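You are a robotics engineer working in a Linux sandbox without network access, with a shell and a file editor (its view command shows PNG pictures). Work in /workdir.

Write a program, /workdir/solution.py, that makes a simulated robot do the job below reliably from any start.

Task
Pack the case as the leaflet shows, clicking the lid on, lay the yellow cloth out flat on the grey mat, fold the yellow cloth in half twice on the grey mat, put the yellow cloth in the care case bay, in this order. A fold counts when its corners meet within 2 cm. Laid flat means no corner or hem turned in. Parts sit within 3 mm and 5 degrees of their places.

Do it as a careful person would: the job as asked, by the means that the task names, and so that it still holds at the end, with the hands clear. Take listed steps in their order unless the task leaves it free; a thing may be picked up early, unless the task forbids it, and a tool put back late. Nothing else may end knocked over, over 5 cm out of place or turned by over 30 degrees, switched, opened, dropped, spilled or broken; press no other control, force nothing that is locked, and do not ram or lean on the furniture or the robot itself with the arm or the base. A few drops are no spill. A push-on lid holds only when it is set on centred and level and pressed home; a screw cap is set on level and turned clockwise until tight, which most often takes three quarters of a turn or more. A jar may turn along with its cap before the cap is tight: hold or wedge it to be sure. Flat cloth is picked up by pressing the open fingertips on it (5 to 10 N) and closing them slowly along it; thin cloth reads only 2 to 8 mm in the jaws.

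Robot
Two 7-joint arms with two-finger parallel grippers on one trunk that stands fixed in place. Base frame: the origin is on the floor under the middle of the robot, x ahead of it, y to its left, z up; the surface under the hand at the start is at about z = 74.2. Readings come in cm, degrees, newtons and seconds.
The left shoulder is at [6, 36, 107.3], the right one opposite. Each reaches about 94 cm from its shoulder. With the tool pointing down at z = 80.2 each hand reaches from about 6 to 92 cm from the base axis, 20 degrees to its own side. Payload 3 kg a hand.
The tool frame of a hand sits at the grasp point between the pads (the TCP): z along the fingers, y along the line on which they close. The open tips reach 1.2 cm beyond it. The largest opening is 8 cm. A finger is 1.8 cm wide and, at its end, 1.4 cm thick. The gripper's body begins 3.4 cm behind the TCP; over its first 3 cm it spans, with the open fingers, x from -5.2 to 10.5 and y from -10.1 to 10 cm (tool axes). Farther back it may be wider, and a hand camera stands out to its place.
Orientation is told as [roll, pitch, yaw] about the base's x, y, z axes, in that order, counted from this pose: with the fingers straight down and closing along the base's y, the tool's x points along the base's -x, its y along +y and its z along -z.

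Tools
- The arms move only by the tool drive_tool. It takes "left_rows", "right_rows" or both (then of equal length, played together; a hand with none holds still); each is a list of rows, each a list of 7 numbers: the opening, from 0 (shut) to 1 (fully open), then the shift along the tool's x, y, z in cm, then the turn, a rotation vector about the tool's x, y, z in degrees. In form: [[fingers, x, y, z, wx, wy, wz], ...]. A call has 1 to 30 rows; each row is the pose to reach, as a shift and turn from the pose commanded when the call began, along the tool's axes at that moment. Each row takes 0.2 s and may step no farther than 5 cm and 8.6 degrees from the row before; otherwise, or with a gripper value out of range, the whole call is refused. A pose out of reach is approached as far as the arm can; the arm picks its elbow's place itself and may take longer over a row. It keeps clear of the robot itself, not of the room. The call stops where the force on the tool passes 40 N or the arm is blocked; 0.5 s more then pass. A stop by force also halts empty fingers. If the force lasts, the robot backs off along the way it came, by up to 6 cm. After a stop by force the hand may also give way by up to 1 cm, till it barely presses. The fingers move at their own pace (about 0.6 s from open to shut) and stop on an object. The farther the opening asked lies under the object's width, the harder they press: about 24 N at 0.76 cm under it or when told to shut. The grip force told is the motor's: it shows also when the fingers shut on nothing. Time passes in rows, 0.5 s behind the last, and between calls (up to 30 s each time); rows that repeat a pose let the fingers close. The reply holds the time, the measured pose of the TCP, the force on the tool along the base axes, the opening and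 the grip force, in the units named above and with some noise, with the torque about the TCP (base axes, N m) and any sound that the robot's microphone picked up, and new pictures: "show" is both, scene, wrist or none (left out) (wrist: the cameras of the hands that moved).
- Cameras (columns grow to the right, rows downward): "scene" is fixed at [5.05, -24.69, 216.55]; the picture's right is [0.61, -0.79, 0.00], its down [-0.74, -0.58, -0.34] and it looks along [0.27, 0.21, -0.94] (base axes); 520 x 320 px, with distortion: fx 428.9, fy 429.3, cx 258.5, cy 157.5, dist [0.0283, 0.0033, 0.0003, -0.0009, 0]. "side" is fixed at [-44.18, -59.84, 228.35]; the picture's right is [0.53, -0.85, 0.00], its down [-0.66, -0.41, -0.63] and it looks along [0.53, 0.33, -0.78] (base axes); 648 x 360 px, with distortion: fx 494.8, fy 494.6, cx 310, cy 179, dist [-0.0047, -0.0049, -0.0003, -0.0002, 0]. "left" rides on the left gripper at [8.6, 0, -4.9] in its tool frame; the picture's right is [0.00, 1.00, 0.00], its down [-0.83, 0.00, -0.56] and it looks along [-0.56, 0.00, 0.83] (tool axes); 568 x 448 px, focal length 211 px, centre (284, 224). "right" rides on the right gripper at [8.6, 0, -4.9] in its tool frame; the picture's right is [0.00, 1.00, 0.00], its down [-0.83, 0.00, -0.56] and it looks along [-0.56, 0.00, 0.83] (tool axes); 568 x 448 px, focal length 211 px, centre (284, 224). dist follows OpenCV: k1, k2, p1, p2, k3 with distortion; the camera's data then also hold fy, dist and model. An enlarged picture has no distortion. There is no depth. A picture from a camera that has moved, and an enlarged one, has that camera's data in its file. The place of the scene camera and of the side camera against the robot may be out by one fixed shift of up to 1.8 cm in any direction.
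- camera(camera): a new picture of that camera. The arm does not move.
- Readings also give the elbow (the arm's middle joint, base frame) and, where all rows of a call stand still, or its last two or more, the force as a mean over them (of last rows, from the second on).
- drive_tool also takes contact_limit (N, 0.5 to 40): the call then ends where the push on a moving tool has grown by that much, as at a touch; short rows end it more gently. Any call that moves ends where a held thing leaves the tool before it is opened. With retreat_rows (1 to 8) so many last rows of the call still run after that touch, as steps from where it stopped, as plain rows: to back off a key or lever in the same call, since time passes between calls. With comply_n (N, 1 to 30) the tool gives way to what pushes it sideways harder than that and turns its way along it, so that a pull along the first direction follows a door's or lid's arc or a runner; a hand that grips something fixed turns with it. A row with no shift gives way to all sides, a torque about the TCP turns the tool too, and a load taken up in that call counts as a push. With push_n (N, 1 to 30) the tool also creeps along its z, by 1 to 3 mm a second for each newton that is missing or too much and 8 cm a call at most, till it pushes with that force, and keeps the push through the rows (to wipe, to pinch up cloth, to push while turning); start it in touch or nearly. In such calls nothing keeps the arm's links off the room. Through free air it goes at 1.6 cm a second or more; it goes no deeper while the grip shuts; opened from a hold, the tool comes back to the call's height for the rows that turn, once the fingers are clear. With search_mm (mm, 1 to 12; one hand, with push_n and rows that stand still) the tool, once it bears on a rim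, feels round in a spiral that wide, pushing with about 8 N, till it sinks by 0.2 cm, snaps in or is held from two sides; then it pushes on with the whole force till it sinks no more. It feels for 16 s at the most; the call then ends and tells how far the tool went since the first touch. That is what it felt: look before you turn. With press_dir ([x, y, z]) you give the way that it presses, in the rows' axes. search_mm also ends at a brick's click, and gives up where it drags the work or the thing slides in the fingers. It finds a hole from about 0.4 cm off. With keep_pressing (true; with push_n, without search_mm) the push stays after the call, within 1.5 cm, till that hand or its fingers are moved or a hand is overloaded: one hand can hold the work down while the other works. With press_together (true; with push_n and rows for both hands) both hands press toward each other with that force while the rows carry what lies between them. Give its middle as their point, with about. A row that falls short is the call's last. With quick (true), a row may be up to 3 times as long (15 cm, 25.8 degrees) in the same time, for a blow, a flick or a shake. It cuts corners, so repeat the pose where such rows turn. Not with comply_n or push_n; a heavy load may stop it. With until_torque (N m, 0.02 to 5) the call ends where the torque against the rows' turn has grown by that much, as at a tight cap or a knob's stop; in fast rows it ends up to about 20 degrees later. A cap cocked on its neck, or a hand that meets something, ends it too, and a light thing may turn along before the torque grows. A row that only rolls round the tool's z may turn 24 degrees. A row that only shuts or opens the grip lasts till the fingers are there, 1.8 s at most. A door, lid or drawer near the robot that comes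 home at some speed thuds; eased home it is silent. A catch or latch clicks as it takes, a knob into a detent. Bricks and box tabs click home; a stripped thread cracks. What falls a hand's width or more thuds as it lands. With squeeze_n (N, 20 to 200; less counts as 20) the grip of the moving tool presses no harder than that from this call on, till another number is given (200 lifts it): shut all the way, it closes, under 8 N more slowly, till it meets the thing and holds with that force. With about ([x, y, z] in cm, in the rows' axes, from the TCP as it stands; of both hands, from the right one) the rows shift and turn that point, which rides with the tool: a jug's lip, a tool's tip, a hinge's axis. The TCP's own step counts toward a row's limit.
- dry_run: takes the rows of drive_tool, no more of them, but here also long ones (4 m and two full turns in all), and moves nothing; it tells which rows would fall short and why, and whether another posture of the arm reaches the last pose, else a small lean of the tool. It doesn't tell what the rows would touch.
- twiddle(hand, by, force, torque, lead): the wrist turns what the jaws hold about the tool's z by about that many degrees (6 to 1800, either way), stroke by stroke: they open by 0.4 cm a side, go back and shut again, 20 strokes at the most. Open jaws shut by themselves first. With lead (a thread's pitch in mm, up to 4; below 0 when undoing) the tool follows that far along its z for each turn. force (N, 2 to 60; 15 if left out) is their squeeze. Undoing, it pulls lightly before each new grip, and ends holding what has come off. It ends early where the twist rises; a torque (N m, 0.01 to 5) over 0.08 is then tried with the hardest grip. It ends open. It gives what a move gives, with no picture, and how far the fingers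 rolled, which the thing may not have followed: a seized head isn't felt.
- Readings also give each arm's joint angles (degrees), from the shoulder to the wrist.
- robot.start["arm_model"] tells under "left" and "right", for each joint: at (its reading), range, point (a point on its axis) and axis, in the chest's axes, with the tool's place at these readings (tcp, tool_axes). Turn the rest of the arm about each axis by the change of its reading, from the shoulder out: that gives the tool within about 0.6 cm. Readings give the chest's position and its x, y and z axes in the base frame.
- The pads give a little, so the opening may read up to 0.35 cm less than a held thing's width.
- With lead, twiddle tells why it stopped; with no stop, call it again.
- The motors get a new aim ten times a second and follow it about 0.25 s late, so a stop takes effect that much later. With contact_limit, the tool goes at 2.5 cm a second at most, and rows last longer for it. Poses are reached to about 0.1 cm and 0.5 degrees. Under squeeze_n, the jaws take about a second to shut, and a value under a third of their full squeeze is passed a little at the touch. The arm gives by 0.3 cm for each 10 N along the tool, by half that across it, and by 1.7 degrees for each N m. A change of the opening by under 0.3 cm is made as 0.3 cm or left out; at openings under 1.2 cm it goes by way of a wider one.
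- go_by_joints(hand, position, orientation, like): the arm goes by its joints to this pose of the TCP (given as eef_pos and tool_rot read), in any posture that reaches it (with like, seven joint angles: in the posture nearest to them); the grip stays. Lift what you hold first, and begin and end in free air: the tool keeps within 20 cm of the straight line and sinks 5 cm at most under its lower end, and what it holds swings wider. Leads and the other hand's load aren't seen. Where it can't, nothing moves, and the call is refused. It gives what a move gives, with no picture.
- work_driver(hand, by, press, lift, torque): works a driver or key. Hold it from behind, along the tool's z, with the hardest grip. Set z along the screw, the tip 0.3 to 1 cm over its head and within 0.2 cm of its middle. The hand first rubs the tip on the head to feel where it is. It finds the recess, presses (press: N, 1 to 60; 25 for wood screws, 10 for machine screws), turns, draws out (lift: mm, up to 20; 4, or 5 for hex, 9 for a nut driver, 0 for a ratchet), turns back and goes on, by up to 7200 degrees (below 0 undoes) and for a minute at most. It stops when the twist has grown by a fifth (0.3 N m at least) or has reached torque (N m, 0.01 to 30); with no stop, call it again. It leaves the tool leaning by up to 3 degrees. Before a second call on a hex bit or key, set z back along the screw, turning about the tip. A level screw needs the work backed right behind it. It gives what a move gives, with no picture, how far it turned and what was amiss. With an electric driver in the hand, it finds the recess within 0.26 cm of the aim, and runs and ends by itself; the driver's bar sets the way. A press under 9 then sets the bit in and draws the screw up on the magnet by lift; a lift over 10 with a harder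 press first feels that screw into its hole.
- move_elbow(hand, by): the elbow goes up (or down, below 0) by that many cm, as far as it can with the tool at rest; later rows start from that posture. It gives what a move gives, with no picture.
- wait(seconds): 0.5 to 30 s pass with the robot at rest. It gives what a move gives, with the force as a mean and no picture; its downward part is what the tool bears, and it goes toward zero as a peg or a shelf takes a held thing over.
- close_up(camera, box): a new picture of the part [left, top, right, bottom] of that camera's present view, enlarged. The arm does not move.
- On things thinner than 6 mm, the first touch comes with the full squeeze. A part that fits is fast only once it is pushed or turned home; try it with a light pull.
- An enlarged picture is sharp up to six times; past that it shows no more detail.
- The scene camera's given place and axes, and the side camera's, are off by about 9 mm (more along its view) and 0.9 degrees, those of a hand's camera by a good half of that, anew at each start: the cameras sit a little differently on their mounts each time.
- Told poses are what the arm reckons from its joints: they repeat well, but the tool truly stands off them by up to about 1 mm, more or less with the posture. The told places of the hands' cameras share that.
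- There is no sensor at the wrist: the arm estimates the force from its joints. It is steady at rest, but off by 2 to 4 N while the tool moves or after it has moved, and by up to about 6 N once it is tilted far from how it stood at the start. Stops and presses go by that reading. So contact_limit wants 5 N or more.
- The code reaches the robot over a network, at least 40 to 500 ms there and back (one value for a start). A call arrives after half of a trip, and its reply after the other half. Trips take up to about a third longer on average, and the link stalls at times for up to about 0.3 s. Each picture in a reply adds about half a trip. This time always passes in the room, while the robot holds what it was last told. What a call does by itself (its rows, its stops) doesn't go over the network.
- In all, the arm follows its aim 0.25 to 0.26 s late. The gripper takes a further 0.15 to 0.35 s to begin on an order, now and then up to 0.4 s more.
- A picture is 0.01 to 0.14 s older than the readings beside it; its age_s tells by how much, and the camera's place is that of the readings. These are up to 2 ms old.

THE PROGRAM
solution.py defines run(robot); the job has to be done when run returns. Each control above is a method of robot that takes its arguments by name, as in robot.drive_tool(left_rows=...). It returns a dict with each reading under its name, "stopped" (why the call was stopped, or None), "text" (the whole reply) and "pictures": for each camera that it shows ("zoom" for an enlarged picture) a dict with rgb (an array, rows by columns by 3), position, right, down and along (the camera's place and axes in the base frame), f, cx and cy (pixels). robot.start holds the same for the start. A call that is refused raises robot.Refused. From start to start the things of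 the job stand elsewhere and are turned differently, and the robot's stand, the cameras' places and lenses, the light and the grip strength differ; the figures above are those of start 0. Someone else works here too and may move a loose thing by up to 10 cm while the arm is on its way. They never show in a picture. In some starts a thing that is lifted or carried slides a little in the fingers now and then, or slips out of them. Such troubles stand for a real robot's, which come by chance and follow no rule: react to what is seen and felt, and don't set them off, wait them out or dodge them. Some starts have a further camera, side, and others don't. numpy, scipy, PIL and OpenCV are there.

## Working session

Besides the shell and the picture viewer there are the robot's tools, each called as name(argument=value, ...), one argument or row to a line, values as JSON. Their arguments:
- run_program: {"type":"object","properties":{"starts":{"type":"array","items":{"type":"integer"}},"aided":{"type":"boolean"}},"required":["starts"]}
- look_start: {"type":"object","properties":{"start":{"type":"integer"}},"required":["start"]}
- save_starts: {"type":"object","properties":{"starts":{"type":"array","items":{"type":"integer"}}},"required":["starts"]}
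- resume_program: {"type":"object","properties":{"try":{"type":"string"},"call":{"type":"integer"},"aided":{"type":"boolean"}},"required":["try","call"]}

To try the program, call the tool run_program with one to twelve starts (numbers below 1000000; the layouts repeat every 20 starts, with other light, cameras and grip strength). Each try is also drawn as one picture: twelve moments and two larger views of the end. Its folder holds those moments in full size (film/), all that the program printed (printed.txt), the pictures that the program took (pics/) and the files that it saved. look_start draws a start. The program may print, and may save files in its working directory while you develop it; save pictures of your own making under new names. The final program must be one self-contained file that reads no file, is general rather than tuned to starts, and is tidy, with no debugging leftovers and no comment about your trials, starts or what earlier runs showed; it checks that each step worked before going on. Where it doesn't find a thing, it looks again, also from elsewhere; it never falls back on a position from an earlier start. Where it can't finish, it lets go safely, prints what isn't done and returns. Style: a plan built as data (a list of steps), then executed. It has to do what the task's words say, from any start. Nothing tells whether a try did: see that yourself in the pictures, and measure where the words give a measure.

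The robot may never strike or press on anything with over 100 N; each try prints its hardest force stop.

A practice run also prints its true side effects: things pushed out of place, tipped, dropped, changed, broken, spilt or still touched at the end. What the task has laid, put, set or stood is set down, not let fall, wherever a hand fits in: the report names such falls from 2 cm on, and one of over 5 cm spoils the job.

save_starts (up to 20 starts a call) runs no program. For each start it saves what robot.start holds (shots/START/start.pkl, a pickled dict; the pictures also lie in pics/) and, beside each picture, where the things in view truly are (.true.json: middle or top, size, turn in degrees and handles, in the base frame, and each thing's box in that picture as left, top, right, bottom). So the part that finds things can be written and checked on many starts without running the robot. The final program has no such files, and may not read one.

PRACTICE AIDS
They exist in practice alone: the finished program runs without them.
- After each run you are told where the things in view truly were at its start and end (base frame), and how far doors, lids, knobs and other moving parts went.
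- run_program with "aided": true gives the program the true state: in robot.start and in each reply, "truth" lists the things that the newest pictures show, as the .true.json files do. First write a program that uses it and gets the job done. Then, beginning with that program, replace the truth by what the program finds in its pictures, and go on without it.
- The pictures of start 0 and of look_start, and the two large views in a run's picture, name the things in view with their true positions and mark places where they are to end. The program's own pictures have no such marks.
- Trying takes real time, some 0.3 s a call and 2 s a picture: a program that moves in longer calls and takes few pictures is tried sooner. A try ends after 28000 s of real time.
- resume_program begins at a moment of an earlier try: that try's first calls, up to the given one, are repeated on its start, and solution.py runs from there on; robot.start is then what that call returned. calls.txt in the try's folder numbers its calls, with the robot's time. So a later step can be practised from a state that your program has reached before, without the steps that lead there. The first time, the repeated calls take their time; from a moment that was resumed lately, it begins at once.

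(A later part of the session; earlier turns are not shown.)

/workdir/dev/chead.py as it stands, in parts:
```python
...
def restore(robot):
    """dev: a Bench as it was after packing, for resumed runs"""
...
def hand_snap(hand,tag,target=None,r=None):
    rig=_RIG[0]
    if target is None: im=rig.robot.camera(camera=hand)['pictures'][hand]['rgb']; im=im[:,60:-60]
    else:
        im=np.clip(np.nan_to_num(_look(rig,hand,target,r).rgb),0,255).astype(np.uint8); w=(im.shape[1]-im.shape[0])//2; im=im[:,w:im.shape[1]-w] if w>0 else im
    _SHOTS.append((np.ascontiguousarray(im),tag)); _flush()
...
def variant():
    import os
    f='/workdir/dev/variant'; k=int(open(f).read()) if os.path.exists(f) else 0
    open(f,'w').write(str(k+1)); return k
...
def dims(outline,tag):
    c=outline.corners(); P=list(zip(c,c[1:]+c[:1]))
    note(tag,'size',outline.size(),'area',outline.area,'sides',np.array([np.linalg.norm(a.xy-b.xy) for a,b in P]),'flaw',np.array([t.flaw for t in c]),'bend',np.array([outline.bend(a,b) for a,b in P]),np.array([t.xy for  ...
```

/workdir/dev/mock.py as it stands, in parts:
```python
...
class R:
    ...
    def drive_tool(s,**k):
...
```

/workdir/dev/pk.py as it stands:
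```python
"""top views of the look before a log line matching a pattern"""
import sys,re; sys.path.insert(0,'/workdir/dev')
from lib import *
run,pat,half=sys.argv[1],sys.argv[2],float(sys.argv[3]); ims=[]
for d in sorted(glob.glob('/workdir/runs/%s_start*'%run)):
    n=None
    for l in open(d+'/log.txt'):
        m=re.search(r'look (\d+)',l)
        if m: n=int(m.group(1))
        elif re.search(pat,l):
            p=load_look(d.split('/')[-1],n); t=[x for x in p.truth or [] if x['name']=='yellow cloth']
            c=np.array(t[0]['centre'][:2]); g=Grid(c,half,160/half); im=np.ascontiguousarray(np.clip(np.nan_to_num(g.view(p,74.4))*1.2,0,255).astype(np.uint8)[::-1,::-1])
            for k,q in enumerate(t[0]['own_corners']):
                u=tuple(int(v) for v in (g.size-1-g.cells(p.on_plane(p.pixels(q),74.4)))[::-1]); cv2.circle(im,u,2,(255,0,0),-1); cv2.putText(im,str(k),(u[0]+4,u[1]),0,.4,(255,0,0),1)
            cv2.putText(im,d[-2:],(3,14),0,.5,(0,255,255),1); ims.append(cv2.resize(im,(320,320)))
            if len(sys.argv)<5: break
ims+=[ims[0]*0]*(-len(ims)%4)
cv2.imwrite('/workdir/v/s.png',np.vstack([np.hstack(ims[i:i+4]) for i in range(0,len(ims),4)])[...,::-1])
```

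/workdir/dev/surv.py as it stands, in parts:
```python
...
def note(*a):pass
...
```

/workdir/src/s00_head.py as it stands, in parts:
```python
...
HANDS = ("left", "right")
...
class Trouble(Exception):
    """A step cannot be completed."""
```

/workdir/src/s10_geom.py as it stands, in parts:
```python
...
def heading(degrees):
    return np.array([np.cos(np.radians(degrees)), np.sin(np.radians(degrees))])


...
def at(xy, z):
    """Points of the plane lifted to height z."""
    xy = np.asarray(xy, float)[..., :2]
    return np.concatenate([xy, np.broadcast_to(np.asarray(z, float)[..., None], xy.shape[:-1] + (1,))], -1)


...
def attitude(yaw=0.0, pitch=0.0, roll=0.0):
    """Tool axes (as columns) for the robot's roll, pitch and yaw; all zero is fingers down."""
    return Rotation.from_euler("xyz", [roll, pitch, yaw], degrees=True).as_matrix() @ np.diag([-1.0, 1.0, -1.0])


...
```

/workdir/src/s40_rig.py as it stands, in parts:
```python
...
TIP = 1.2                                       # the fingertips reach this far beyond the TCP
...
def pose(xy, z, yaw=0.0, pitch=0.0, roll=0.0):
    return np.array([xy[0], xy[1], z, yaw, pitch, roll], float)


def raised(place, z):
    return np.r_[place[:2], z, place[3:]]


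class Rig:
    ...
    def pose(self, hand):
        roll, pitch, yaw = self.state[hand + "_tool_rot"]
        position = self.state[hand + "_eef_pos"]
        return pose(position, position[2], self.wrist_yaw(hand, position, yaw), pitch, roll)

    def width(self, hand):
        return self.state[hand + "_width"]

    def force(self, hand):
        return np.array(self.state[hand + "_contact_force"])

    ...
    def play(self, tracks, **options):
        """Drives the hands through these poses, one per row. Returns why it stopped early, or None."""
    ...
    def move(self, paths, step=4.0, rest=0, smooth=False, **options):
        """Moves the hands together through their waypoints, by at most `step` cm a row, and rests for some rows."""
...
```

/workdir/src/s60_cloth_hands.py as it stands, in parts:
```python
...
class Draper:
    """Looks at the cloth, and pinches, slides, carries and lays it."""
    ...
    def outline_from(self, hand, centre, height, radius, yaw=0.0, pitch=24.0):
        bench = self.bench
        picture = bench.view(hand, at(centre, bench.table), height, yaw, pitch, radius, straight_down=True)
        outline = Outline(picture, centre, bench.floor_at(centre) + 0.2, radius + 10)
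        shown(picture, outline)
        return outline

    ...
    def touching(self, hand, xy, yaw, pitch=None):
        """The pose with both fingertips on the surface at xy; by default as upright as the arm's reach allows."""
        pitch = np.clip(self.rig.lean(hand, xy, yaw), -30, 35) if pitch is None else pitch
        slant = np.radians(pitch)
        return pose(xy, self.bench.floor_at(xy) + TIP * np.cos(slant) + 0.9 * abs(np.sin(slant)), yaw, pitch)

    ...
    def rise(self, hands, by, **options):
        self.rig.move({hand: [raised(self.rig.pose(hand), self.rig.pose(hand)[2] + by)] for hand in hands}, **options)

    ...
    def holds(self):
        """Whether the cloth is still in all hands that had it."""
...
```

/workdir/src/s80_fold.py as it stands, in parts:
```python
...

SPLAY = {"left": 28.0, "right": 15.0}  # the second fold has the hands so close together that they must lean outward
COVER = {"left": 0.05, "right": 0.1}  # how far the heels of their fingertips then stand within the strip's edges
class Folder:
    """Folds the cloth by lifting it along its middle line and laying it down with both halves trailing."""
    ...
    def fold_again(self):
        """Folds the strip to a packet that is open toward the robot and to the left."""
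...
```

View /workdir/v/s.png

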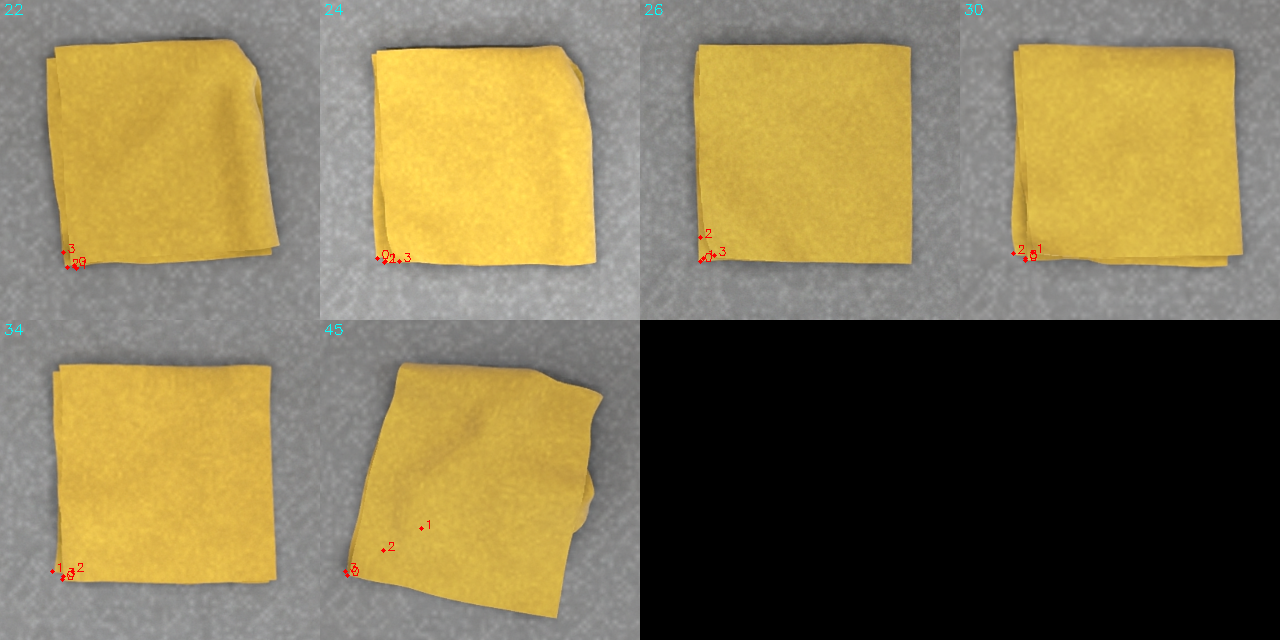

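```bash
cd /workdir; for d in runs/098_*; do echo "== $d"; sed -n '/FLAT/,$p' $d/log.txt | awk '/TROUBLE/{print; exit} {print}' | grep -E 'pinch \[|bared|laid|excess|measure \[|toppled|TROUBLE' | sed -E 's/\[\[.*\]\] [0-9.]+//' | cut -c1-110 | tr -s ' ' | awk '{$1="";$2="";printf "%s|",$0}' | sed "s/  */ /g; s/[()']//g"; echo; done; python3 dev/pk.py 098 'TROUBLE fold the cloth in half again the corners|DONE fold the cloth in half again' 11; diff <(sed -n '/^SPLAY/,/def pinch_spine/p' runs/083_start22/solution.py) <(sed -n '/^SPLAY/,/def pinch_spine/p' src/s80_fold.py) | head -150
```

```text
== runs/098_start40
 pinch [left, 0.23, right, 0.23]| laid 2.8 {01:2.0,23:0.7}| measure 2.0 {01:2.0,23:0.7}| excess [0.6 0.37] 0.97| bared 0.00 0.00 2.0 {01:2.0,23:0.7}| bared 1.33 0.00 1.1 {01:1.2,23:0.4}| bared 1.33 0.82 1.5 {01:0.7,23:0.3}| pinch [left, 0.42, right, 0.19]| laid 3.7 {01:0.9,02:4.4,12:3.8,03:1.4,13:0.8,23:4.3}| toppled 3.4 {01:0.9,02:2.9,12:2.5,03:0.8,13:0.6,23:3.0}| measure 3.2 {01:0.9,02:2.8,12:2.4,03:0.8,13:0.6,23:3.0}| excess [0.77 0.89] 0.92| TROUBLE fold the cloth in half again the corners of the cloth do not meet|
== runs/098_start41

== runs/098_start42
 pinch [left, 0.2, right, 0.2]| laid 2.9 {01:1.8,23:1.0}| measure 1.8 {01:1.7,23:1.0}| excess [0.73 0.14] 0.98| bared 0.00 0.00 1.8 {01:1.7,23:1.0}| bared 1.33 0.58 1.1 {01:1.3,23:0.5}| pinch [left, 0.34, right, 0.17]| laid 3.6 {01:0.9,02:2.4,12:2.0,03:1.4,13:1.1,23:2.3}| toppled 3.4 {01:0.9,02:1.3,12:1.0,03:1.1,13:1.1,23:1.6}| measure 2.7 {01:1.0,02:1.4,12:1.0,03:1.1,13:1.1,23:1.6}| excess [0.6 0.1] 0.98| measure 2.7 {01:1.0,02:1.4,12:1.0,03:1.1,13:1.1,23:1.6}| excess [0.6 0.1] 0.97| pinch [right, 0.17]| measure 2.1 {01:1.0,02:1.7,12:1.2,03:1.0,13:1.2,23:1.9}| excess [0.6 0.2] 0.96| pinch [right, 0.2]| measure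 2.0 {01:1.2,02:1.9,12:1.1,03:1.1,13:1.5,23:2.1}| excess [0.8 0.2] 0.95| pinch [right, 0.2]| TROUBLE put the cloth in the bay the folded cloth could not be pinched|
== runs/098_start43
 pinch [left, 0.2, right, 0.2]| laid 3.0 {12:0.8,03:0.7}| measure 1.6 {12:0.8,03:0.7}| excess [0.32 0.23] 0.99| bared 0.00 0.00 1.6 {12:0.8,03:0.7}| bared 1.33 0.69 1.0 {12:0.8,03:0.6}| pinch [left, 0.27, right, 0.2]| bared 0.00 0.41 2.4 {12:0.5,03:0.6}| bared 1.04 1.49 2.5 {12:0.9,03:0.5}| pinch [left, 0.47, right, 0.2]| laid 4.0 {01:2.2,02:2.3,12:1.7,03:1.4,13:1.7,23:0.9}| toppled 4.1 {01:1.5,02:1.8,12:1.6,03:1.3,13:1.4,23:0.5}| measure 4.0 {01:1.5,02:1.8,12:1.6,03:1.2,13:1.3,23:0.6}| excess [ 0.6 -0.17] 0.95| measure 4.0 {01:1.5,02:1.8,12:1.6,03:1.2,13:1.3,23:0.6}| excess [ 0.5 -0.17] 0.95| pinch [right, 0.31]| toppled 4.1 {01:2.5,02:1.0,12:2.3,03:0.8,13:2.5,23:0.4}| measure 4.1 {01:2.5,02:1.0,12:2.3,03:0.8,13:2.5,23:0.4}| excess [0.25 0. ] 0.92|
== runs/098_start44
 pinch [left, 0.2, right, 0.2]| laid 3.0 {01:1.2,23:3.1}| measure 1.9 {01:1.1,23:3.0}| excess [1.24 0.46] 0.96| bared 0.00 0.00 1.9 {01:1.1,23:3.0}| bared 1.33 0.02 2.0 {01:0.7,23:2.7}| bared 1.06 0.75 1.8 {01:0.4,23:2.2}| pinch [left, 0.0, right, 0.16]| bared 0.00 0.78 2.7 {01:0.7,23:1.6}| bared 0.67 1.10 2.2 {01:0.5,23:1.8}| pinch [left, 0.27, right, 0.16]| TROUBLE fold the cloth in half again the strip could not be pinched|
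== runs/098_start46
 pinch [left, 0.2, right, 0.2]| laid 2.7 {01:2.1,23:2.6}| measure 1.8 {01:2.1,23:2.6}| excess [0.68 0.1 ] 0.98| bared 0.00 0.00 1.8 {01:2.1,23:2.6}| bared 1.33 0.38 2.0 {01:1.4,23:2.3}| bared 0.70 0.81 2.0 {01:1.1,23:2.0}| pinch [left, 0.3, right, 0.17]| laid 3.4 {01:2.8,02:2.4,12:0.9,03:3.3,13:0.5,23:1.0}| toppled 3.2 {01:2.4,02:1.4,12:1.2,03:2.7,13:0.6,23:1.3}| measure 2.6 {01:2.4,02:1.5,12:1.1,03:2.8,13:0.7,23:1.3}| excess [0.85 0.01] 0.94| measure 2.6 {01:2.4,02:1.5,12:1.1,03:2.8,13:0.7,23:1.3}| excess [0.9 0.02] 0.94| pinch [right, 0.17]| measure 2.4 {01:2.3,02:1.6,12:0.9,03:2.7,13:0.6,23:1.2}| excess [0.43 0.11] 0.94| pinch [right, 0.26]| toppled 3.3 {01:2.7,02:1.8,12:1.3,03:0.6,13:2.5,23:1.9}| measure 3.3 {01:2.7,02:1.8,12:1.3,03:0.6,13:2.5,23:1.9}| excess [0.26 1.36] 0.94|
== runs/098_start48
 pinch [left, 0.23, right, 0.2]| laid 2.7 {01:1.7,23:0.4}| measure 1.4 {01:1.7,23:0.4}| excess [0.65 0.17] 0.98| bared 0.00 0.00 1.4 {01:1.7,23:0.4}| bared 1.33 0.73 1.1 {01:1.2,23:0.5}| pinch [left, 0.53, right, 0.0]| bared 0.00 0.52 1.5 {01:0.5,23:0.5}| bared 0.93 1.10 1.7 {01:0.3,23:0.7}| pinch [left, 0.59, right, 0.26]| laid 3.3 {01:0.3,02:0.3,12:0.3,03:1.2,13:1.1,23:0.9}| toppled 3.0 {01:0.3,02:0.3,12:0.4,03:1.0,13:0.9,23:0.8}| measure 1.9 {01:0.3,02:0.3,12:0.4,03:1.0,13:0.9,23:0.8}| excess [0.39 0.41] 0.98| measure 1.9 {01:0.3,02:0.3,12:0.4,03:1.0,13:0.9,23:0.8}| excess [0.35 0.4 ] 0.97| pinch [right, 0.46]| toppled 3.5 {01:0.4,02:0.3,12:0.2,03:0.5,13:0.2,23:0.1}| measure 1.9 {01:0.4,02:0.3,12:0.2,03:0.4,13:0.2,23:0.1}| excess [0.36 0.31] 0.99|
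== runs/098_start51
 pinch [left, 0.22, right, 0.22]| laid 2.8 {01:0.7,23:0.7}| measure 1.5 {01:0.7,23:0.7}| excess [0.47 0.17] 0.98| bared 0.00 0.00 1.5 {01:0.7,23:0.7}| bared 1.33 0.41 0.9 {01:1.2,23:0.4}| bared 0.67 0.65 0.9 {01:1.2,23:0.4}| pinch [left, 0.35, right, 0.0]| bared 0.00 0.52 2.9 {01:1.5,23:0.9}| bared 0.93 0.54 2.3 {01:1.7,23:0.6}| bared 0.91 1.16 2.5 {01:2.4,23:0.3}| pinch [left, 0.29, right, 0.24]| TROUBLE fold the cloth in half again the strip could not be pinched|
== runs/098_start52
 pinch [left, 0.2, right, 0.25]| laid 3.2 {12:0.3,03:2.0}| measure 1.9 {12:0.3,03:1.8}| excess [0.77 0.34] 0.96| bared 0.00 0.00 1.9 {12:0.3,03:1.8}| bared 1.33 0.01 1.7 {12:0.9,03:1.3}| bared 1.07 0.76 1.6 {12:1.5,03:0.9}| pinch [left, 0.17, right, 0.17]| bared 0.00 0.69 1.8 {12:2.0,03:0.2}| bared 0.76 0.85 1.8 {12:2.0,03:0.2}| bared 0.60 1.28 1.8 {12:2.1,03:0.3}| pinch [left, 0.42, right, 0.2]| laid 4.6 {01:3.5,02:3.1,12:1.9,03:2.2,13:2.3,23:1.1}| toppled 4.7 {01:3.6,02:3.6,12:1.5,03:2.2,13:2.0,23:1.6}| measure 3.4 {01:3.4,02:3.5,12:1.6,03:2.2,13:1.9,23:1.6}| excess [ 0.72 -0.23] 0.91| TROUBLE fold the cloth in half again the corners of the cloth do not meet|
== runs/098_start57
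 pinch [left, 0.25, right, 0.24]| laid 2.8 {01:1.6,23:1.1}| measure 1.8 {01:1.6,23:1.0}| excess [0.89 0.18] 0.97| bared 0.00 0.00 1.8 {01:1.6,23:1.0}| bared 1.33 0.53 1.0 {01:1.1,23:0.8}| bared 0.55 0.71 1.1 {01:1.1,23:0.7}| pinch [left, 0.39, right, 0.2]| laid 3.3 {01:0.9,02:2.6,12:1.7,03:0.5,13:0.7,23:2.2}| toppled 3.4 {01:0.9,02:2.0,12:1.1,03:0.2,13:0.9,23:2.0}| measure 2.4 {01:0.8,02:2.0,12:1.2,03:0.2,13:0.9,23:2.0}| excess [0.83 0.28] 0.95| measure 2.4 {01:0.8,02:2.0,12:1.2,03:0.2,13:0.9,23:2.0}| excess [0.77 0.21] 0.95| pinch [right, 0.2]| measure 2.4 {01:0.9,02:2.1,12:1.3,03:0.3,13:1.0,23:2.3}| excess [0.88 0.29] 0.92| pinch [right, 0.23]| toppled 5.6 {01:2.6,02:1.6,12:1.2,03:0.5,13:2.9,23:1.9}| measure 5.3 {01:2.6,02:1.6,12:1.3,03:0.5,13:2.9,23:1.9}| excess [-0.07 0.83] 0.85| TROUBLE put the cloth in the bay the corners of the cloth do not meet|
== runs/098_start65
 pinch [left, 0.2, right, 0.24]| laid 2.7 {12:1.8,03:0.3}| measure 1.8 {12:1.8,03:0.3}| excess [0.57 0.18] 0.97| bared 0.00 0.00 1.8 {12:1.8,03:0.3}| bared 1.33 0.22 0.8 {12:1.0,03:0.5}| bared 0.86 0.82 1.2 {12:0.9,03:0.8}| pinch [left, 0.36, right, 0.16]| laid 3.5 {01:2.5,02:2.4,12:0.3,03:1.3,13:3.0,23:3.1}| toppled 3.3 {01:2.4,02:2.3,12:0.2,03:1.0,13:2.6,23:2.6}| measure 3.4 {01:2.3,02:2.2,12:0.3,03:0.9,13:2.6,23:2.6}| excess [0.4 1.73] 0.87| TROUBLE fold the cloth in half again the corners of the cloth do not meet|
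== runs/098_start78
 pinch [left, 0.2, right, 0.2]| laid 3.1 {01:1.7,23:0.8}| measure 1.9 {01:1.6,23:0.9}| excess [0.78 0.16] 0.96| bared 0.00 0.00 1.9 {01:1.6,23:0.9}| bared 1.33 0.52 1.0 {01:1.3,23:0.5}| bared 0.56 0.68 1.0 {01:1.1,23:0.5}| pinch [left, 0.28, right, 0.18]| bared 0.00 0.47 2.4 {01:0.6,23:1.0}| bared 0.98 0.86 2.5 {01:0.8,23:0.7}| bared 0.59 0.92 2.5 {01:0.8,23:0.7}| bared 0.53 0.99 2.5 {01:0.9,23:0.7}| pinch [left, 0.4, right, 0.4]| laid 3.9 {01:0.9,02:2.9,12:2.1,03:1.8,13:1.2,23:1.5}| toppled 3.3 {01:0.8,02:2.2,12:1.6,03:1.7,13:1.5,23:1.1}| measure 3.1 {01:0.8,02:2.3,12:1.6,03:1.8,13:1.5,23:1.2}| excess [0.73 0.06] 0.96| measure 3.1 {01:0.8,02:2.3,12:1.6,03:1.8,13:1.5,23:1.2}| excess [0.67 0.07] 0.95| pinch [right, 0.2]| measure 2.9 {01:1.2,02:2.4,12:1.6,03:1.7,13:1.7,23:1.4}| excess [ 1.06 -0.01] 0.91| TROUBLE put the cloth in the bay the corners of the cloth do not meet|
2c2
< COVER = {"left": 0.05, "right": -0.2}  # how far the heels of their fingertips then stand within the strip's edges
---
> COVER = {"left": 0.05, "right": 0.1}  # how far the heels of their fingertips then stand within the strip's edges
11c11
<     def measure(self, size, less, more):
---
>     def measure(self, size, less, more, fill):
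17c17
<         if not (outline.whole and -less < excess.min() and excess.max() < more and outline.area > 0.88 * np.prod(outline.size())):
---
>         if not (outline.whole and -less < excess.min() and excess.max() < more and outline.area > fill * np.prod(outline.size())):
45c45,46
<             hand: self.draper.aloft(hand, end - short * way + SIDE[hand] * offset, height, yaws[hand], splay[hand]) for hand in HANDS}
---
>             hand: self.draper.aloft(hand, end - short * way + SIDE[hand] * offset, height, yaws[hand], splay(hand, height))
>             for hand in HANDS}
58,59c59,60
<         level = dict.fromkeys(HANDS, 0.0)
<         station = self.fold_line(self.bench.mat.world(0.0, -2.5), heading(-90), level, level)
---
>         station = self.fold_line(self.bench.mat.world(0.0, -2.5), heading(-90), dict.fromkeys(HANDS, 0.0),
>                                  lambda hand, height: np.interp(height, [5, 10], [0, 20]))
65c66
<         self.measure([CLOTH_SIDE, CLOTH_SIDE / 2], 0.8, 1.5)
---
>         self.measure([CLOTH_SIDE, CLOTH_SIDE / 2], 0.8, 1.5, 0.9)
96,97c97,98
<         hem, inward = outline.edge((near_left + far_left) / 2 + 0.3 * lead)
<         back, across = outline.edge(hem + CLOTH_SIDE / 2 * left_of(lead) + 0.15 * lead)
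---
>         hem, inward = outline.edge((near_left + far_left) / 2 + 0.42 * lead)
>         back, across = outline.edge(hem + CLOTH_SIDE / 2 * left_of(lead) + 0.1 * lead)
107c108
<             if draper.pinch(touches):
---
>             if draper.pinch(touches, least={"left": 0.29}):
117c118,119
<         station = self.fold_line(np.array([np.clip(x + 4, 53, 63), y + 5]), heading(0), {"left": -90, "right": 90}, SPLAY)
---
>         station = self.fold_line(np.array([np.clip(x + 4, 53, 63), y + 7]), heading(0), {"left": -90, "right": 90},
>                                  lambda hand, _: SPLAY[hand])
125,150c127
<         self.square_up(self.measure([CLOTH_SIDE / 2] * 2, 1.2, 2.6), 2.4)
<         self.measure([CLOTH_SIDE / 2] * 2, 1.2, 1.8)
< 
<     @staticmethod
<     def free_corner(outline):
<         """Where the packet's two open sides meet, and the way out along its diagonal."""
<         box = outline.box()
<         near = box.local(outline.points[np.linalg.norm(outline.points - outline.corners()[3].xy, axis=1) < 6.0])
<         return box.world(near[:, 0].min(), near[:, 1].max()), heading(box.yaw + 135)
< 
<     def square_up(self, outline, depth):
<         """Takes the packet's four free corners between the open fingers, just over the ground, and nudges them flush."""
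<         draper, rig, opening = self.draper, self.rig, 4.0
<         corner, outward = self.free_corner(outline)
<         contact = corner - (opening / 2 - 0.9) * outward
<         yaw = rig.wrist_yaw("right", contact, bearing(outward))
<         ahead = contact - depth * outward
<         pitch = max((np.clip(rig.lean("right", xy, yaw), -30, 35) for xy in (contact + outward, ahead)), key=abs)
<         start, end = (draper.touching("right", xy, yaw, pitch) + [0, 0, 0.15, 0, 0, 0] for xy in (contact + 0.8 * outward, ahead))
<         rig.opening["right"] = opening
<         self.bench.fly("right", raised(start, self.bench.table + 6))
<         rig.go("right", start, step=0.5, rest=1, contact_limit=8)
<         rig.go("right", end, step=0.5, rest=1)
<         rig.go("right", start + 0.3 * (end - start), step=1.0, rest=1)
<         draper.rise(["right"], 6.0, step=2.0)
<         cloth_note("   squared")
---
>         self.measure([CLOTH_SIDE / 2] * 2, 1.0, 1.4, 0.93)
```

View /workdir/v/s.png

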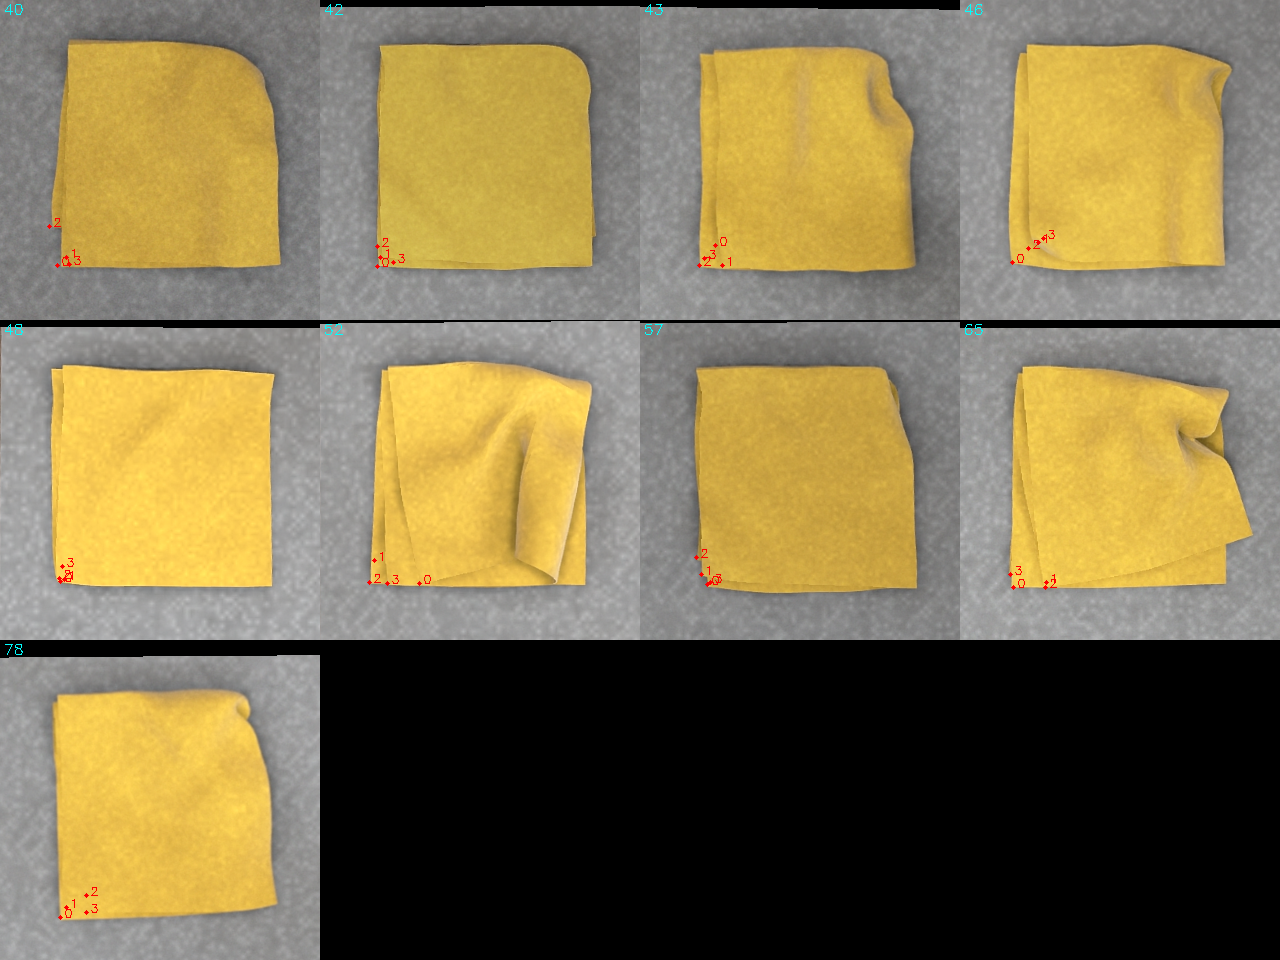

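```bash
cd /workdir; wc -l dev/c?.py dev/e?.py; cat dev/e3.py dev/e5.py; cat dev/mk.sh dev/lo.sh dev/l2.sh; sed -n 1,60p dev/c5.py
```

```text
   10 dev/c1.py
   14 dev/c2.py
    7 dev/c3.py
   29 dev/c4.py
   22 dev/c5.py
   21 dev/c6.py
    3 dev/c7.py
   21 dev/c8.py
   15 dev/c9.py
   15 dev/e1.py
    6 dev/e2.py
   29 dev/e3.py
   25 dev/e4.py
    8 dev/e5.py
  225 total
TRY='083_start22'
VARS=[dict(opening=3.5,inset=1.25,tilt=-3,push=5,anchor=1.7,along=7.3,roll=0),
      dict(opening=3.5,inset=1.25,tilt=-3,push=5,anchor=1.0,along=7.3,roll=20),
      dict(opening=3.5,inset=1.25,tilt=-3,push=12,anchor=1,along=7.3,roll=0),
      ]
def run(robot):
    k=variant(); V=VARS[k%len(VARS)]
    bench=restore(robot); dr=Draper(bench); f=Folder(dr); rig=bench.rig; dr.last_seen=bench.mat.origin+[0,3]
    note('VARIANT',k,V)
    outline=dr.survey(14); cloth_note('start')
    _, far_right, far_left, _ = (corner.xy for corner in outline.corners())
    edge, inward = outline.edge(far_right + V['along']*unit(far_left-far_right),2.5)
    touch = dr.touching("right", edge + V['inset'] * inward, rig.wrist_yaw("right", edge, bearing(inward) - 90))
    touch=tilted(touch, left_of(inward), V['tilt']); o=V['opening']; anchor=inward*V['anchor']
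    S=lambda tag:(hand_snap('right',tag,rig.pose('right')[:3]-[0,0,.6],7),cloth_note('  '+tag),note('     w',rig.width('right'),rig.pose('right'),rig.force('right')))
    dr.press({'right':touch},o)
    p0=rig.pose('right'); A=attitude(*p0[3:]); side=np.sign(A[:2,1]@inward); tip=p0[:3]+A@[0,side*o/2,TIP]
    rows=[]; O=[*np.linspace(o,1.3,7),1.3,1.3]
    for w in O:
        t=(o-w)/(o-1.3); R=turn(V['roll']*np.clip(t*1.4-.3,0,1)*at(left_of(inward),0.))@A
        P=tip+at((V['anchor']-1)*(o-w)/2*inward,0.)-R@[0,side*w/2,TIP]
        rows.append([w/8,*((P-p0[:3])@A).tolist(),*Rotation.from_matrix(A.T@R).as_rotvec(degrees=True).tolist()])
    rig.opening['right']=1.3; rig.state=robot.drive_tool(right_rows=rows,push_n=V['push']); S('1.3')
    rig.opening['right']=0.
    rig.move({'right':[rig.pose('right')+pose(0.45*inward,0.12)]},rest=4)
    dr.rise(['right'],0.8,step=1.,rest=2); bench.holding={'right'}; S('lifted')
    C=cloth_truth()
    if rig.width('right')>0.1 and np.linalg.norm(C[:,None]-C,axis=2).max()<2:
        f.tow(bearing(-inward)); dims(dr.survey(14),'END')
TRY='083_start22'
def run(robot):
    bench=restore(robot); dr=Draper(bench); f=Folder(dr); rig=bench.rig; dr.last_seen=bench.mat.origin+[0,3]
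    _t=f.tow
    def tow(a):
        hand_snap('right','held',rig.pose('right')[:3]-[0,0,.6],7); _t(a)
    f.tow=tow
    f.stow()
#!/bin/bash
# development build: sources + logging + an experiment's run()
cd /workdir; cat src/s[0-8]*.py dev/devhead.py dev/chead.py $1 > solution.py; python3 -m py_compile solution.py; date
#!/bin/bash
cd /workdir; date; d=$(ls -d runs/[0-9]* | tail -1); echo $d; grep -v ' look' $d/log.txt | cut -c1-250 | sed 's/array//g; s/  */ /g; s/np.float64//g' | grep -E "${1:-.}"; cat $d/printed.txt | tail -5; cp $d/shots.png v/s.png 2>/dev/null
#!/bin/bash
# logs and pictures of the last N runs
cd /workdir; date; ds=$(ls -d runs/[0-9]* | tail -$1)
for d in $ds; do echo "== $d"; grep -v ' look' $d/log.txt | cut -c13-230 | sed 's/array//g; s/  */ /g; s/np.float64//g' | grep -E "${2:-.}"; tail -3 $d/printed.txt; done
python3 - $ds <<'P'
import sys,cv2,numpy as np
ims=[cv2.imread(d+'/shots.png') for d in sys.argv[1:]]; ims=[i for i in ims if i is not None]
cv2.imwrite('v/s.png',np.vstack(ims))
P
TRY='066_start9'
def run(robot):
    bench=restore(robot); dr=Draper(bench); f=Folder(dr); rig=bench.rig; dr.last_seen=bench.mat.origin
    o=dr.survey(); dims(o,'FLAT'); f.fold_once(o); o=dr.survey(20); dims(o,'STRIP')
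    def trials(end,way,yaws,splay,*a):
        apart=(rig.pose('left')-rig.pose('right'))[:2]; off=left_of(way)*np.linalg.norm(apart)/2
        end=np.array([min(bench.mat.origin[0]+13,65),end[1]]); note('end',end)
        def st(short,h,roll=0.): return {hand:tilted(dr.aloft(hand,end-short*way+SIDE[hand]*off,h,yaws[hand],splay),left_of(way),roll) for hand in HANDS}
        def path(P,step=2.):
            S=[st(*p) for p in P]; r=rig.move({h:[s[h] for s in S] for h in HANDS},step=step,smooth=True,rest=2); return r
        def arc(tow,roll=0,low=2.4,L=14.2,a0=0): return [(L*(1-np.sin(np.radians(a)))+tow*(1-a/90),low+(L-low)*np.cos(np.radians(a)),roll*a/90) for a in (0,15,30,45,60,75,90)]
        T=[('arc6',arc(6),2.),('arc9',arc(9),2.),('arc6 roll-20',arc(6,-20,3.),2.),('old',[(15.5,18.2),(13.5,14.7),(4,5.4),(0,2.4)],2.5),('arc6 fast',arc(6),4.8),('arc6 low',arc(6,0,1.7),2.),('arc6',arc(6),2.)]
        path([(10,10)])
        for name,P,step in T:
            path([(P[0][0],18.2)],3.); cloth_note('   hung'); 
            if name=='arc6': snap('hung',r=14,cam='scene')
            path(P,step); cloth_note('LAID '+name); note([rig.width(h) for h in HANDS],rig.pose('left'))
            if not dr.holds(): return False
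            if name!=T[-1][0] or P is not T[-1][1]: path([(6,11)],3.)
        dr.release(); dr.last_seen=end-7*way; return True
    f.lay_folded=trials
    f.fold_again(o); o=dr.survey(14); dims(o,'PACKET')
```

```bash
cd /workdir; cat src/s45_bench.py; cat dev/devhead.py
```

```text
# ---------------------------------------------------------------- the job: getting one's bearings

CRUISE = 14.0  # height of the TCP over the table at which an empty hand passes over everything loose


class Bench:
    """What is known about the table, and the moves that all steps share."""

    def __init__(self, robot):
        self.rig = Rig(robot)
        self.table = None
        self.mat = None
        self.case = None
        self.feet = {}     # part -> where its foot stands
        self.lying = {}    # part -> bearing from its top to its foot; `feet` then holds its grasp point
        self.packed = []
        self.holding = set()  # the hands that hold the cloth
        self.heap = np.zeros((0, 2))  # places that the loose cloth covers

    @property
    def mat_top(self):
        return self.table + MAT_THICKNESS

    def floor_at(self, xy, radius=0.0):
        if self.case and (np.abs(self.case.local(xy)) < [CASE_LENGTH / 2, CASE_WIDTH / 2]).all():
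            return self.table + (CASE_RACK if self.case.local(xy)[0] > RACK_EDGE else CASE_FLOOR)
        return self.mat_top if np.abs(self.mat.local(xy)).max() < MAT_SIDE / 2 + radius else self.table

    def case_walls(self):
        """Places, half a cm apart, along the walls of the case and of its bay."""
        along, across = np.arange(-CASE_LENGTH / 2, CASE_LENGTH / 2, 0.5), np.arange(-CASE_WIDTH / 2, CASE_WIDTH / 2, 0.5)
        return np.concatenate([self.case.world(along, side * CASE_WIDTH / 2) for side in (1, -1)]
                              + [self.case.world(a, across) for a in (-CASE_LENGTH / 2, RACK_EDGE, CASE_LENGTH / 2)])

    def seat(self, part):
        """Where the part's foot belongs."""
        if part is LID:
            return self.seat(TIN) + UP * (TIN.height + 0.35 - LID.height)
        return at(self.case.world(HOLE_ROW, HOLES[part][0]), self.table + CASE_FLOOR)

    def hand_for(self, xy):
        return "right" if self.rig.stretch("right", xy) < REACH else "left"

    def rest_pose(self, hand):
        return pose((40, 56 * SIDE[hand]), self.table + 32)

    def fly(self, hand, target, **options):
        """Takes an empty hand to `target`, up and over whatever is on the table."""
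        start = self.rig.pose(hand)
        path = [target]
        if np.linalg.norm(start[:2] - target[:2]) > 1.5 or np.abs(start[3:] - target[3:]).max() > 10:
            level = self.table + CRUISE
            path = [raised(p, level) for p in (start, target) if p[2] < level - 0.3] + path
        stopped = self.rig.go(hand, *path, **options)
        if stopped or self.rig.twisted(hand):
            note("untwist", stopped, self.rig.state[hand + "_joint angles"])
            outward = unit(target[:2] - self.rig.shoulder[hand])
            if (self.rig.shoulder[hand][1] + 48 * outward[1] - self.rig.pose(OTHER[hand])[1]) * SIDE[hand] < 40:
                outward = heading(10 * SIDE[hand])
            neutral = pose(self.rig.shoulder[hand] + 48 * outward, self.table + 30, target[3])
            self.rig.go(hand, raised(self.rig.pose(hand), neutral[2]), neutral)
            self.rig.unwind(hand, neutral)
            stopped = self.rig.go(hand, raised(target, max(target[2], self.table + CRUISE)), target, **options)
        return not stopped

    def park(self, hand):
        rest = self.rest_pose(hand)
        for _ in range(3):
            start = self.rig.pose(hand)
            if np.linalg.norm(start[:3] - rest[:3]) > 2:
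                self.rig.go(hand, raised(start, max(start[2], self.table + CRUISE)), rest)

    def give_room(self, hand, xy):
        """Parks the other hand if it is free and near the place that this one is going to."""
        other = OTHER[hand]
        if other not in self.holding and (self.rig.pose(other)[1] - xy[1]) * SIDE[other] < 55:
            self.park(other)

    def view(self, hand, target, distance, yaw, pitch, radius, straight_down=False):
        """A picture of `target` from the given distance and direction, or from as near to that as the hand reaches."""
        place = self.rig.viewpoint(target, distance, yaw, pitch, straight_down)
        outward = place[:2] + WRIST * np.sin(np.radians(pitch)) * heading(yaw) - self.rig.shoulder[hand]
        length = np.linalg.norm(outward)
        place[:2] += unit(outward) * (np.clip(length, NEAREST + 1, REACH - 2) - length)
        self.give_room(hand, place)
        self.fly(hand, place, rest=1)
        return self.rig.look(hand, target, radius)

    def get_bearings(self, table_guess=74.0):
        """Finds the mat, feels its height, calibrates both hand cameras on it and finds the case."""
        rig = self.rig
        self.table = table_guess
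        rig.move({"left": [self.rest_pose("left")], "right": [pose((55, -24), self.table + 34, 0, 25)]}, rest=1)
        for xy in ((55, -24), (50, -5), (62, -14), (45, -38)):
            rig.go("right", pose(xy, self.table + 34, 0, 25), rest=1)
            survey = rig.look("right")
            self.mat = find_mat(survey, self.mat_top)
            if self.mat:
                break
        else:
            raise Trouble("the grey mat was not found")
        self.feel_mat()
        for hand in reversed(HANDS):
            self.calibrate_camera(hand)
        self.mat = find_mat(survey.remount(rig.mount["right"]), self.mat_top) or self.mat

    def feel_mat(self):
        rig = self.rig
        spot = self.mat.world(-6.0, -4.0)
        self.fly("right", pose(spot, self.mat_top + TIP + 3))
        for _ in range(4):
            rig.lower("right", self.mat_top + TIP - 3, step=0.2, limit=6.0)
            touch = rig.pose("right")
            rig.play({"right": [touch] * 4}, push_n=5)
            if rig.force("right")[2] > 2:
                break
        else:
            raise Trouble("the mat was not felt")
        self.table = rig.pose("right")[2] - TIP - MAT_THICKNESS

    def calibrate_camera(self, hand):
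        rig = self.rig
        target = at(self.mat.world(-3.0, 4.0 * SIDE[hand]), self.mat_top)
        views = [(34, 0, 26), (25, 25, 8), (25, -100, 12), (32, -70, 20), (28, -35, 30), (22, -50, 0)]
        pictures = []
        for distance, yaw, pitch in views:
            pictures.append(self.view(hand, target, distance, yaw * SIDE[hand], pitch, 17))
            if len(pictures) >= 4:
                mount, error = calibrate(pictures, self.mat, self.mat_top)
                if error < 0.05 and np.abs(mount).max() < 3:
                    rig.mount[hand] = mount
                    shown = Grid(target, 12, 1).view(pictures[0], self.mat_top)
                    rig.grey[hand] = np.nanmedian(shown.reshape(-1, 3), 0)
                    return
        raise Trouble(f"the {hand} camera could not be calibrated on the mat")

    def locate_case(self):
        for ahead, left, yaw in ((-3, -24, 0), (0, -34, 20), (-8, -14, -20)):
            target = at(self.mat.world(ahead, left), self.table)
            case = find_case(self.view("right", target, 44, yaw, 22, 40), self.table)
            if case is None:
                continue
            row = at(case.world(HOLE_ROW, 0.0), self.table + CASE_RACK)
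            if self.refit_case(self.view("right", row, 26, case.yaw, 22, 12), case, 2.0):
                return
        raise Trouble("the case was not found")

    def refit_case(self, picture, case, shift, standing=(), focus=0.0):
        """Takes the exact place of the case from its empty holes, if it lies within `shift` of `case`."""
        empty = [part for part in HOLES if part not in self.packed]
        if shift:
            case, _ = find_holes(picture, case, self.table, empty, shift, 4.5 if len(empty) > 1 else 0)
        case = fit_case(picture, case, self.table, empty, standing, focus)
        note("case", case, shift, "err", case and case.origin - where("pine care case")[:2])
        if case:
            self.case = case
            self.feet.update({part: self.seat(part) for part in self.packed})
        return bool(case)

    def follow_case(self):
        """Looks whether the packed case has been shifted, and takes its new place if so."""
        picture = self.view("right", at(self.case.origin, self.table), 43, 0, 18, 30, straight_down=True)
        case = find_case_rim(picture, self.case, self.table)
        note("follow case", case, self.case)
        if case and np.linalg.norm(case.origin - self.case.origin) > 0.7:
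            self.case = case
            self.feet.update({part: self.seat(part) for part in self.packed})

    def let_go(self):
        """Sets down whatever the hands still hold, and takes them clear of everything."""
        rig = self.rig
        for hand in HANDS:
            if rig.opening[hand] < rig.width(hand) - 0.1:
                rig.lower(hand, self.floor_at(rig.pose(hand)[:2]) + TIP + 1.0, step=0.5)
                rig.set_opening([hand], rig.width(hand) + 2.0)
        self.holding.clear()
        for hand in HANDS:
            self.park(hand)

import pickle, time
_T0=time.time(); _LOG=open('log.txt','w'); _RIG=[]
np.set_printoptions(precision=2,suppress=True,linewidth=200)
def note(*a):
    t=_RIG[0].state['clock'] if _RIG else 0
    print('%6.1f %4d'%(t,time.time()-_T0),*[round(float(x),2) if isinstance(x,(float,np.floating)) else (repr(x) if isinstance(x,str) and '\n' in x else x) for x in a],file=_LOG,flush=True)
_look=Rig.look; _N=[0]
def _keep(self,hand,*a,**k):
    p=_look(self,hand,*a,**k); _N[0]+=1
    q=Picture.__new__(Picture); q.__dict__.update(p.__dict__); d=dict(q.__dict__); d['rgb']=d['rgb'].astype(np.float16)
    d.update(hand=hand,pose=self.pose(hand),width=self.width(hand),clock=self.state['clock'],truth=self.state.get('truth'))
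    pickle.dump(d,open('look%03d.pkl'%_N[0],'wb')); note('   look',_N[0],hand)
    return p
Rig.look=_keep
_init=Rig.__init__
def _i(self,robot):
    if 'arm_model' not in robot.start: robot.start['arm_model']={h:{'point':[0,np.array([6,36*SIDE[h],0])]} for h in HANDS}
    _init(self,robot); _RIG[:]=[self]
Rig.__init__=_i
def truth(name):
    for t in _RIG[0].state.get('truth') or []:
        if t['name']==name: return t
_SEEN={}
def where(name):
    t=truth(name) or _SEEN.get(name)
    if not t: return np.full(3,np.nan)
    return np.array(t.get('centre') or t.get('top'),float)
def inhand(hand,part):
    r=_RIG[0]; p=r.pose(hand); tool=attitude(*p[3:]); t=truth(part.name)
    if not t: return None
    return 'true',(where(part.name)-p[:3])@tool-[0,0,part.grip-part.height/2],{k:v for k,v in t.items() if k in('tilt',)}
_play=Rig.play
def _p(self,tracks,**o):
    r=_play(self,tracks,**o)
    for t in self.state.get('truth') or []: _SEEN[t['name']]=t
    for l in self.state['text'].split('\n'):
        if l.startswith('heard'): note('   ',l,[k for k in self.state if 'hear' in k or 'sound' in k])
    if r and ('changed by as much' not in r or max(np.linalg.norm(self.force(h)) for h in HANDS)>30): note('    STOP',r[:110],self.state.get(r))
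    return r
Rig.play=_p

_ca=Rig.close_along
def _c(self,*a,**k):
    _ca(self,*a,**k)
    if self.state['stopped']: note('    STOP close',self.state['stopped'][:110])
Rig.close_along=_c
```

```bash
cd /workdir; for r in 098_start42 098_start40 083_start24 083_start22; do echo == $r; sed -n '/DONE fold the cloth in half$/,$p' runs/$r/log.txt | grep -m3 -E 'press|pinch \[' | cut -c1-260| sed 's/array//g; s/  */ /g; s/np.float64//g'; done; t=$(sed -n '/DONE fold the cloth in half$/,$p' runs/098_start42/log.txt | grep -m1 press | awk '{print $1}'); awk -v t=$t '{s=$0; if (match(s,/[0-9]+\.[0-9]+ ?s/)) {v=substr(s,RSTART,RLENGTH)+0; if (v>t-14 && v<t+8) print substr(s,1,150)}}' runs/098_start42/calls.txt; head -3 runs/098_start42/calls.txt | cut -c1-200
```

```text
== 098_start42
1292.2 2617 press ('l', ([ 50.86, -0.79, -88.88, 0. ]), ([-0.05, 0.01, 0.19]), (3.2))
1323.4 2658 press ('l', ([ 50.88, 0.9 , -88.88, -28. ]), ([-0.01, -0.25, 0.11]), (3.4)) ('r', ([ 51.1, -12.6, 90. , -15. ]), ([-0.01, 0.09, 0.13]), (2.9))
1332.3 2691 pinch [('left', 0.34), ('right', 0.17)]
== 098_start40
 701.2 1317 press ('l', ([ 50.45, 4.36, -90. , 0. ]), ([ 0.05, -0.01, 0.2 ]), (3.5))
 710.2 1338 press ('l', ([ 50.5, 3.3, -90. , 0. ]), ([ 0.06, -0.07, 0.17]), (4.5))
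 736.2 1385 press ('l', ([ 50.51, 5.55, -90. , -28. ]), ([ 0.09, -0.12, 0.18]), (1.9)) ('r', ([ 50.54, -7.76, 90.4 , -15. ]), ([ 0.06, -0.07, 0.18]), (1.9))
== 083_start24
 773.8 1613 press ('l', ([ 50.66, -5.38, -89.63, 0. ]), ([-0.09, -0.01, 0.2 ]), (3.8))
 799.4 1652 press ('l', ([ 50.65, -3.22, -89.63, -28. ]), ([ 0.04, -0.08, 0.12]), (2.1)) ('r', ([ 50.41, -17.43, 89.98, -15. ]), ([0. , 0.1 , 0.12]), (2.2))
 808.7 1694 pinch [('left', 0.53), ('right', 0.16)]
== 083_start22
 607.3 1174 press ('l', ([ 50.88, -0.6 , -89.27, 0. ]), ([0.06, 0.03, 0.24]), (3.9))
 633.7 1224 press ('l', ([ 50.84, 1.47, -89.27, -28. ]), ([ 0.03, -0.16, 0.15]), (5.1)) ('r', ([ 50.5 , -12.43, 91.11, -15. ]), ([0.03, 0.04, 0.14]), (5.0))
 641.7 1262 pinch [('left', 0.47), ('right', 0.0)]
551 1281.2 s drive_tool
552 1286.1 s drive_tool
553 1286.5 s close_up
554 1288.3 s drive_tool
555 1290.3 s drive_tool
556 1292.2 s drive_tool
557 1293.6 s drive_tool
558 1295.0 s drive_tool
559 1297.3 s drive_tool
560 1297.6 s close_up
1 2.8 s drive_tool
2 4.0 s drive_tool
3 4.3 s camera
```

```bash
cd /workdir; awk '$2>783 && $2<802' runs/083_start24/calls.txt | tr '\n' ';'; echo; awk '$2>718 && $2<740' runs/098_start40/calls.txt | tr '\n' ';'; echo;  awk '$2>618 && $2<636' runs/083_start22/calls.txt | tr '\n' ';'
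cat > dev/f1.py <<'E'
import re
TRY='083_start24'; L=np.array([50.65,-3.22,-89.63]); R=np.array([50.41,-17.43,89.98]); RC=-0.2
VARS=[dict(splay=0,cover=-0.9),
      dict(splay=15,cover=-0.2,ro=3.2),
      dict(splay=15,cover=-0.2,ro=7.5,lo=7.),
      dict(splay=15,cover=-0.2,push=3),
      ]
def heel(s): return 0.9*np.cos(np.radians(s))-TIP*np.sin(np.radians(s))
def run(robot):
    k=variant(); V=dict(ro=5.,lo=5.,push=7,out=0.); V.update(VARS[k%len(VARS)])
    bench=restore(robot); dr=Draper(bench); f=Folder(dr); rig=bench.rig
    note('VARIANT',k,V)
    way=heading(R[2]); edge=R[:2]-(RC+heel(15))*way; SPLAY['right']=V['splay']
    T={'left':dr.touching('left',L[:2],L[2],-28.),'right':dr.touching('right',edge+(V['cover']+heel(V['splay']))*way,R[2],-V['splay'])}
    O={'left':V['lo'],'right':V['ro']}; rig.opening.update(O)
    S=lambda tag:hand_snap('right',tag,rig.pose('right')[:3]-[0,0,.6],5)
    def pinch(outline=None):
        r=rig.move({h:[raised(T[h],rig.pose(h)[2]),raised(T[h],T[h][2]+1.8)] for h in HANDS})
        rig.move({h:[raised(T[h],T[h][2]+.35)] for h in HANDS},step=.3,rest=1,contact_limit=8)
        rig.play({h:[rig.pose(h)]*5 for h in HANDS},push_n=min(4,V['push'])); note('press',r,[(rig.pose(h)-T[h])[:3] for h in HANDS]); S('%d down'%k)
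        rows={}
        for h in HANDS:
            A=attitude(*rig.pose(h)[3:]); W=[*np.linspace(O[h],1.3,7),1.3,1.3]
            rows[h+'_rows']=[[w/8,*(at(-way*V['out']*(h=='right')*(O[h]-w)/(O[h]-1.3),0.)@A).tolist(),0.,0.,0.] for w in W]; rig.opening[h]=1.3
        rig.state=robot.drive_tool(**rows,push_n=V['push']); note(rig.state['stopped'],[rig.force(h) for h in HANDS]); S('1.3')
        for h in HANDS: rig.opening[h]=0.
        rig.move({h:[rig.pose(h)+pose((0,0),0.12)] for h in HANDS},rest=4); dr.rise(HANDS,0.8,step=1.,rest=2)
        note('pinch',[rig.width(h) for h in HANDS]); S('%.2f %.2f'%(rig.width('left'),rig.width('right'))); bench.holding=set(HANDS)
        if not dr.holds(): raise Trouble('lost')
    f.pinch_strip=pinch
    def measure(*a):
        dims(dr.outline_from('right',dr.last_seen,28,13,90,0),'END')
    f.measure=measure
    try: f.fold_again()
    except Trouble as t: note('TROUBLE',t)
E
sed -i 's/SPLAY = {"left": 28.0, "right": 15.0}/SPLAY = {"left": 28.0, "right": 15.0}/' src/s80_fold.py; echo 0 > dev/variant; dev/mk.sh dev/f1.py
```

```text
373 783.4 s drive_tool;374 788.0 s drive_tool;375 788.1 s close_up;376 789.8 s drive_tool;377 793.5 s drive_tool;378 795.8 s drive_tool;379 797.8 s drive_tool;380 799.4 s drive_tool;
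354 718.9 s drive_tool;355 723.9 s drive_tool;356 723.9 s close_up;357 725.4 s drive_tool;358 728.9 s drive_tool;359 730.9 s drive_tool;360 732.9 s drive_tool;361 734.6 s drive_tool;362 736.2 s drive_tool;
291 621.0 s drive_tool;292 621.2 s close_up;293 623.8 s drive_tool;294 627.3 s drive_tool;295 630.1 s drive_tool;296 632.0 s drive_tool;297 633.7 s drive_tool;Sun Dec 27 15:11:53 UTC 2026
```

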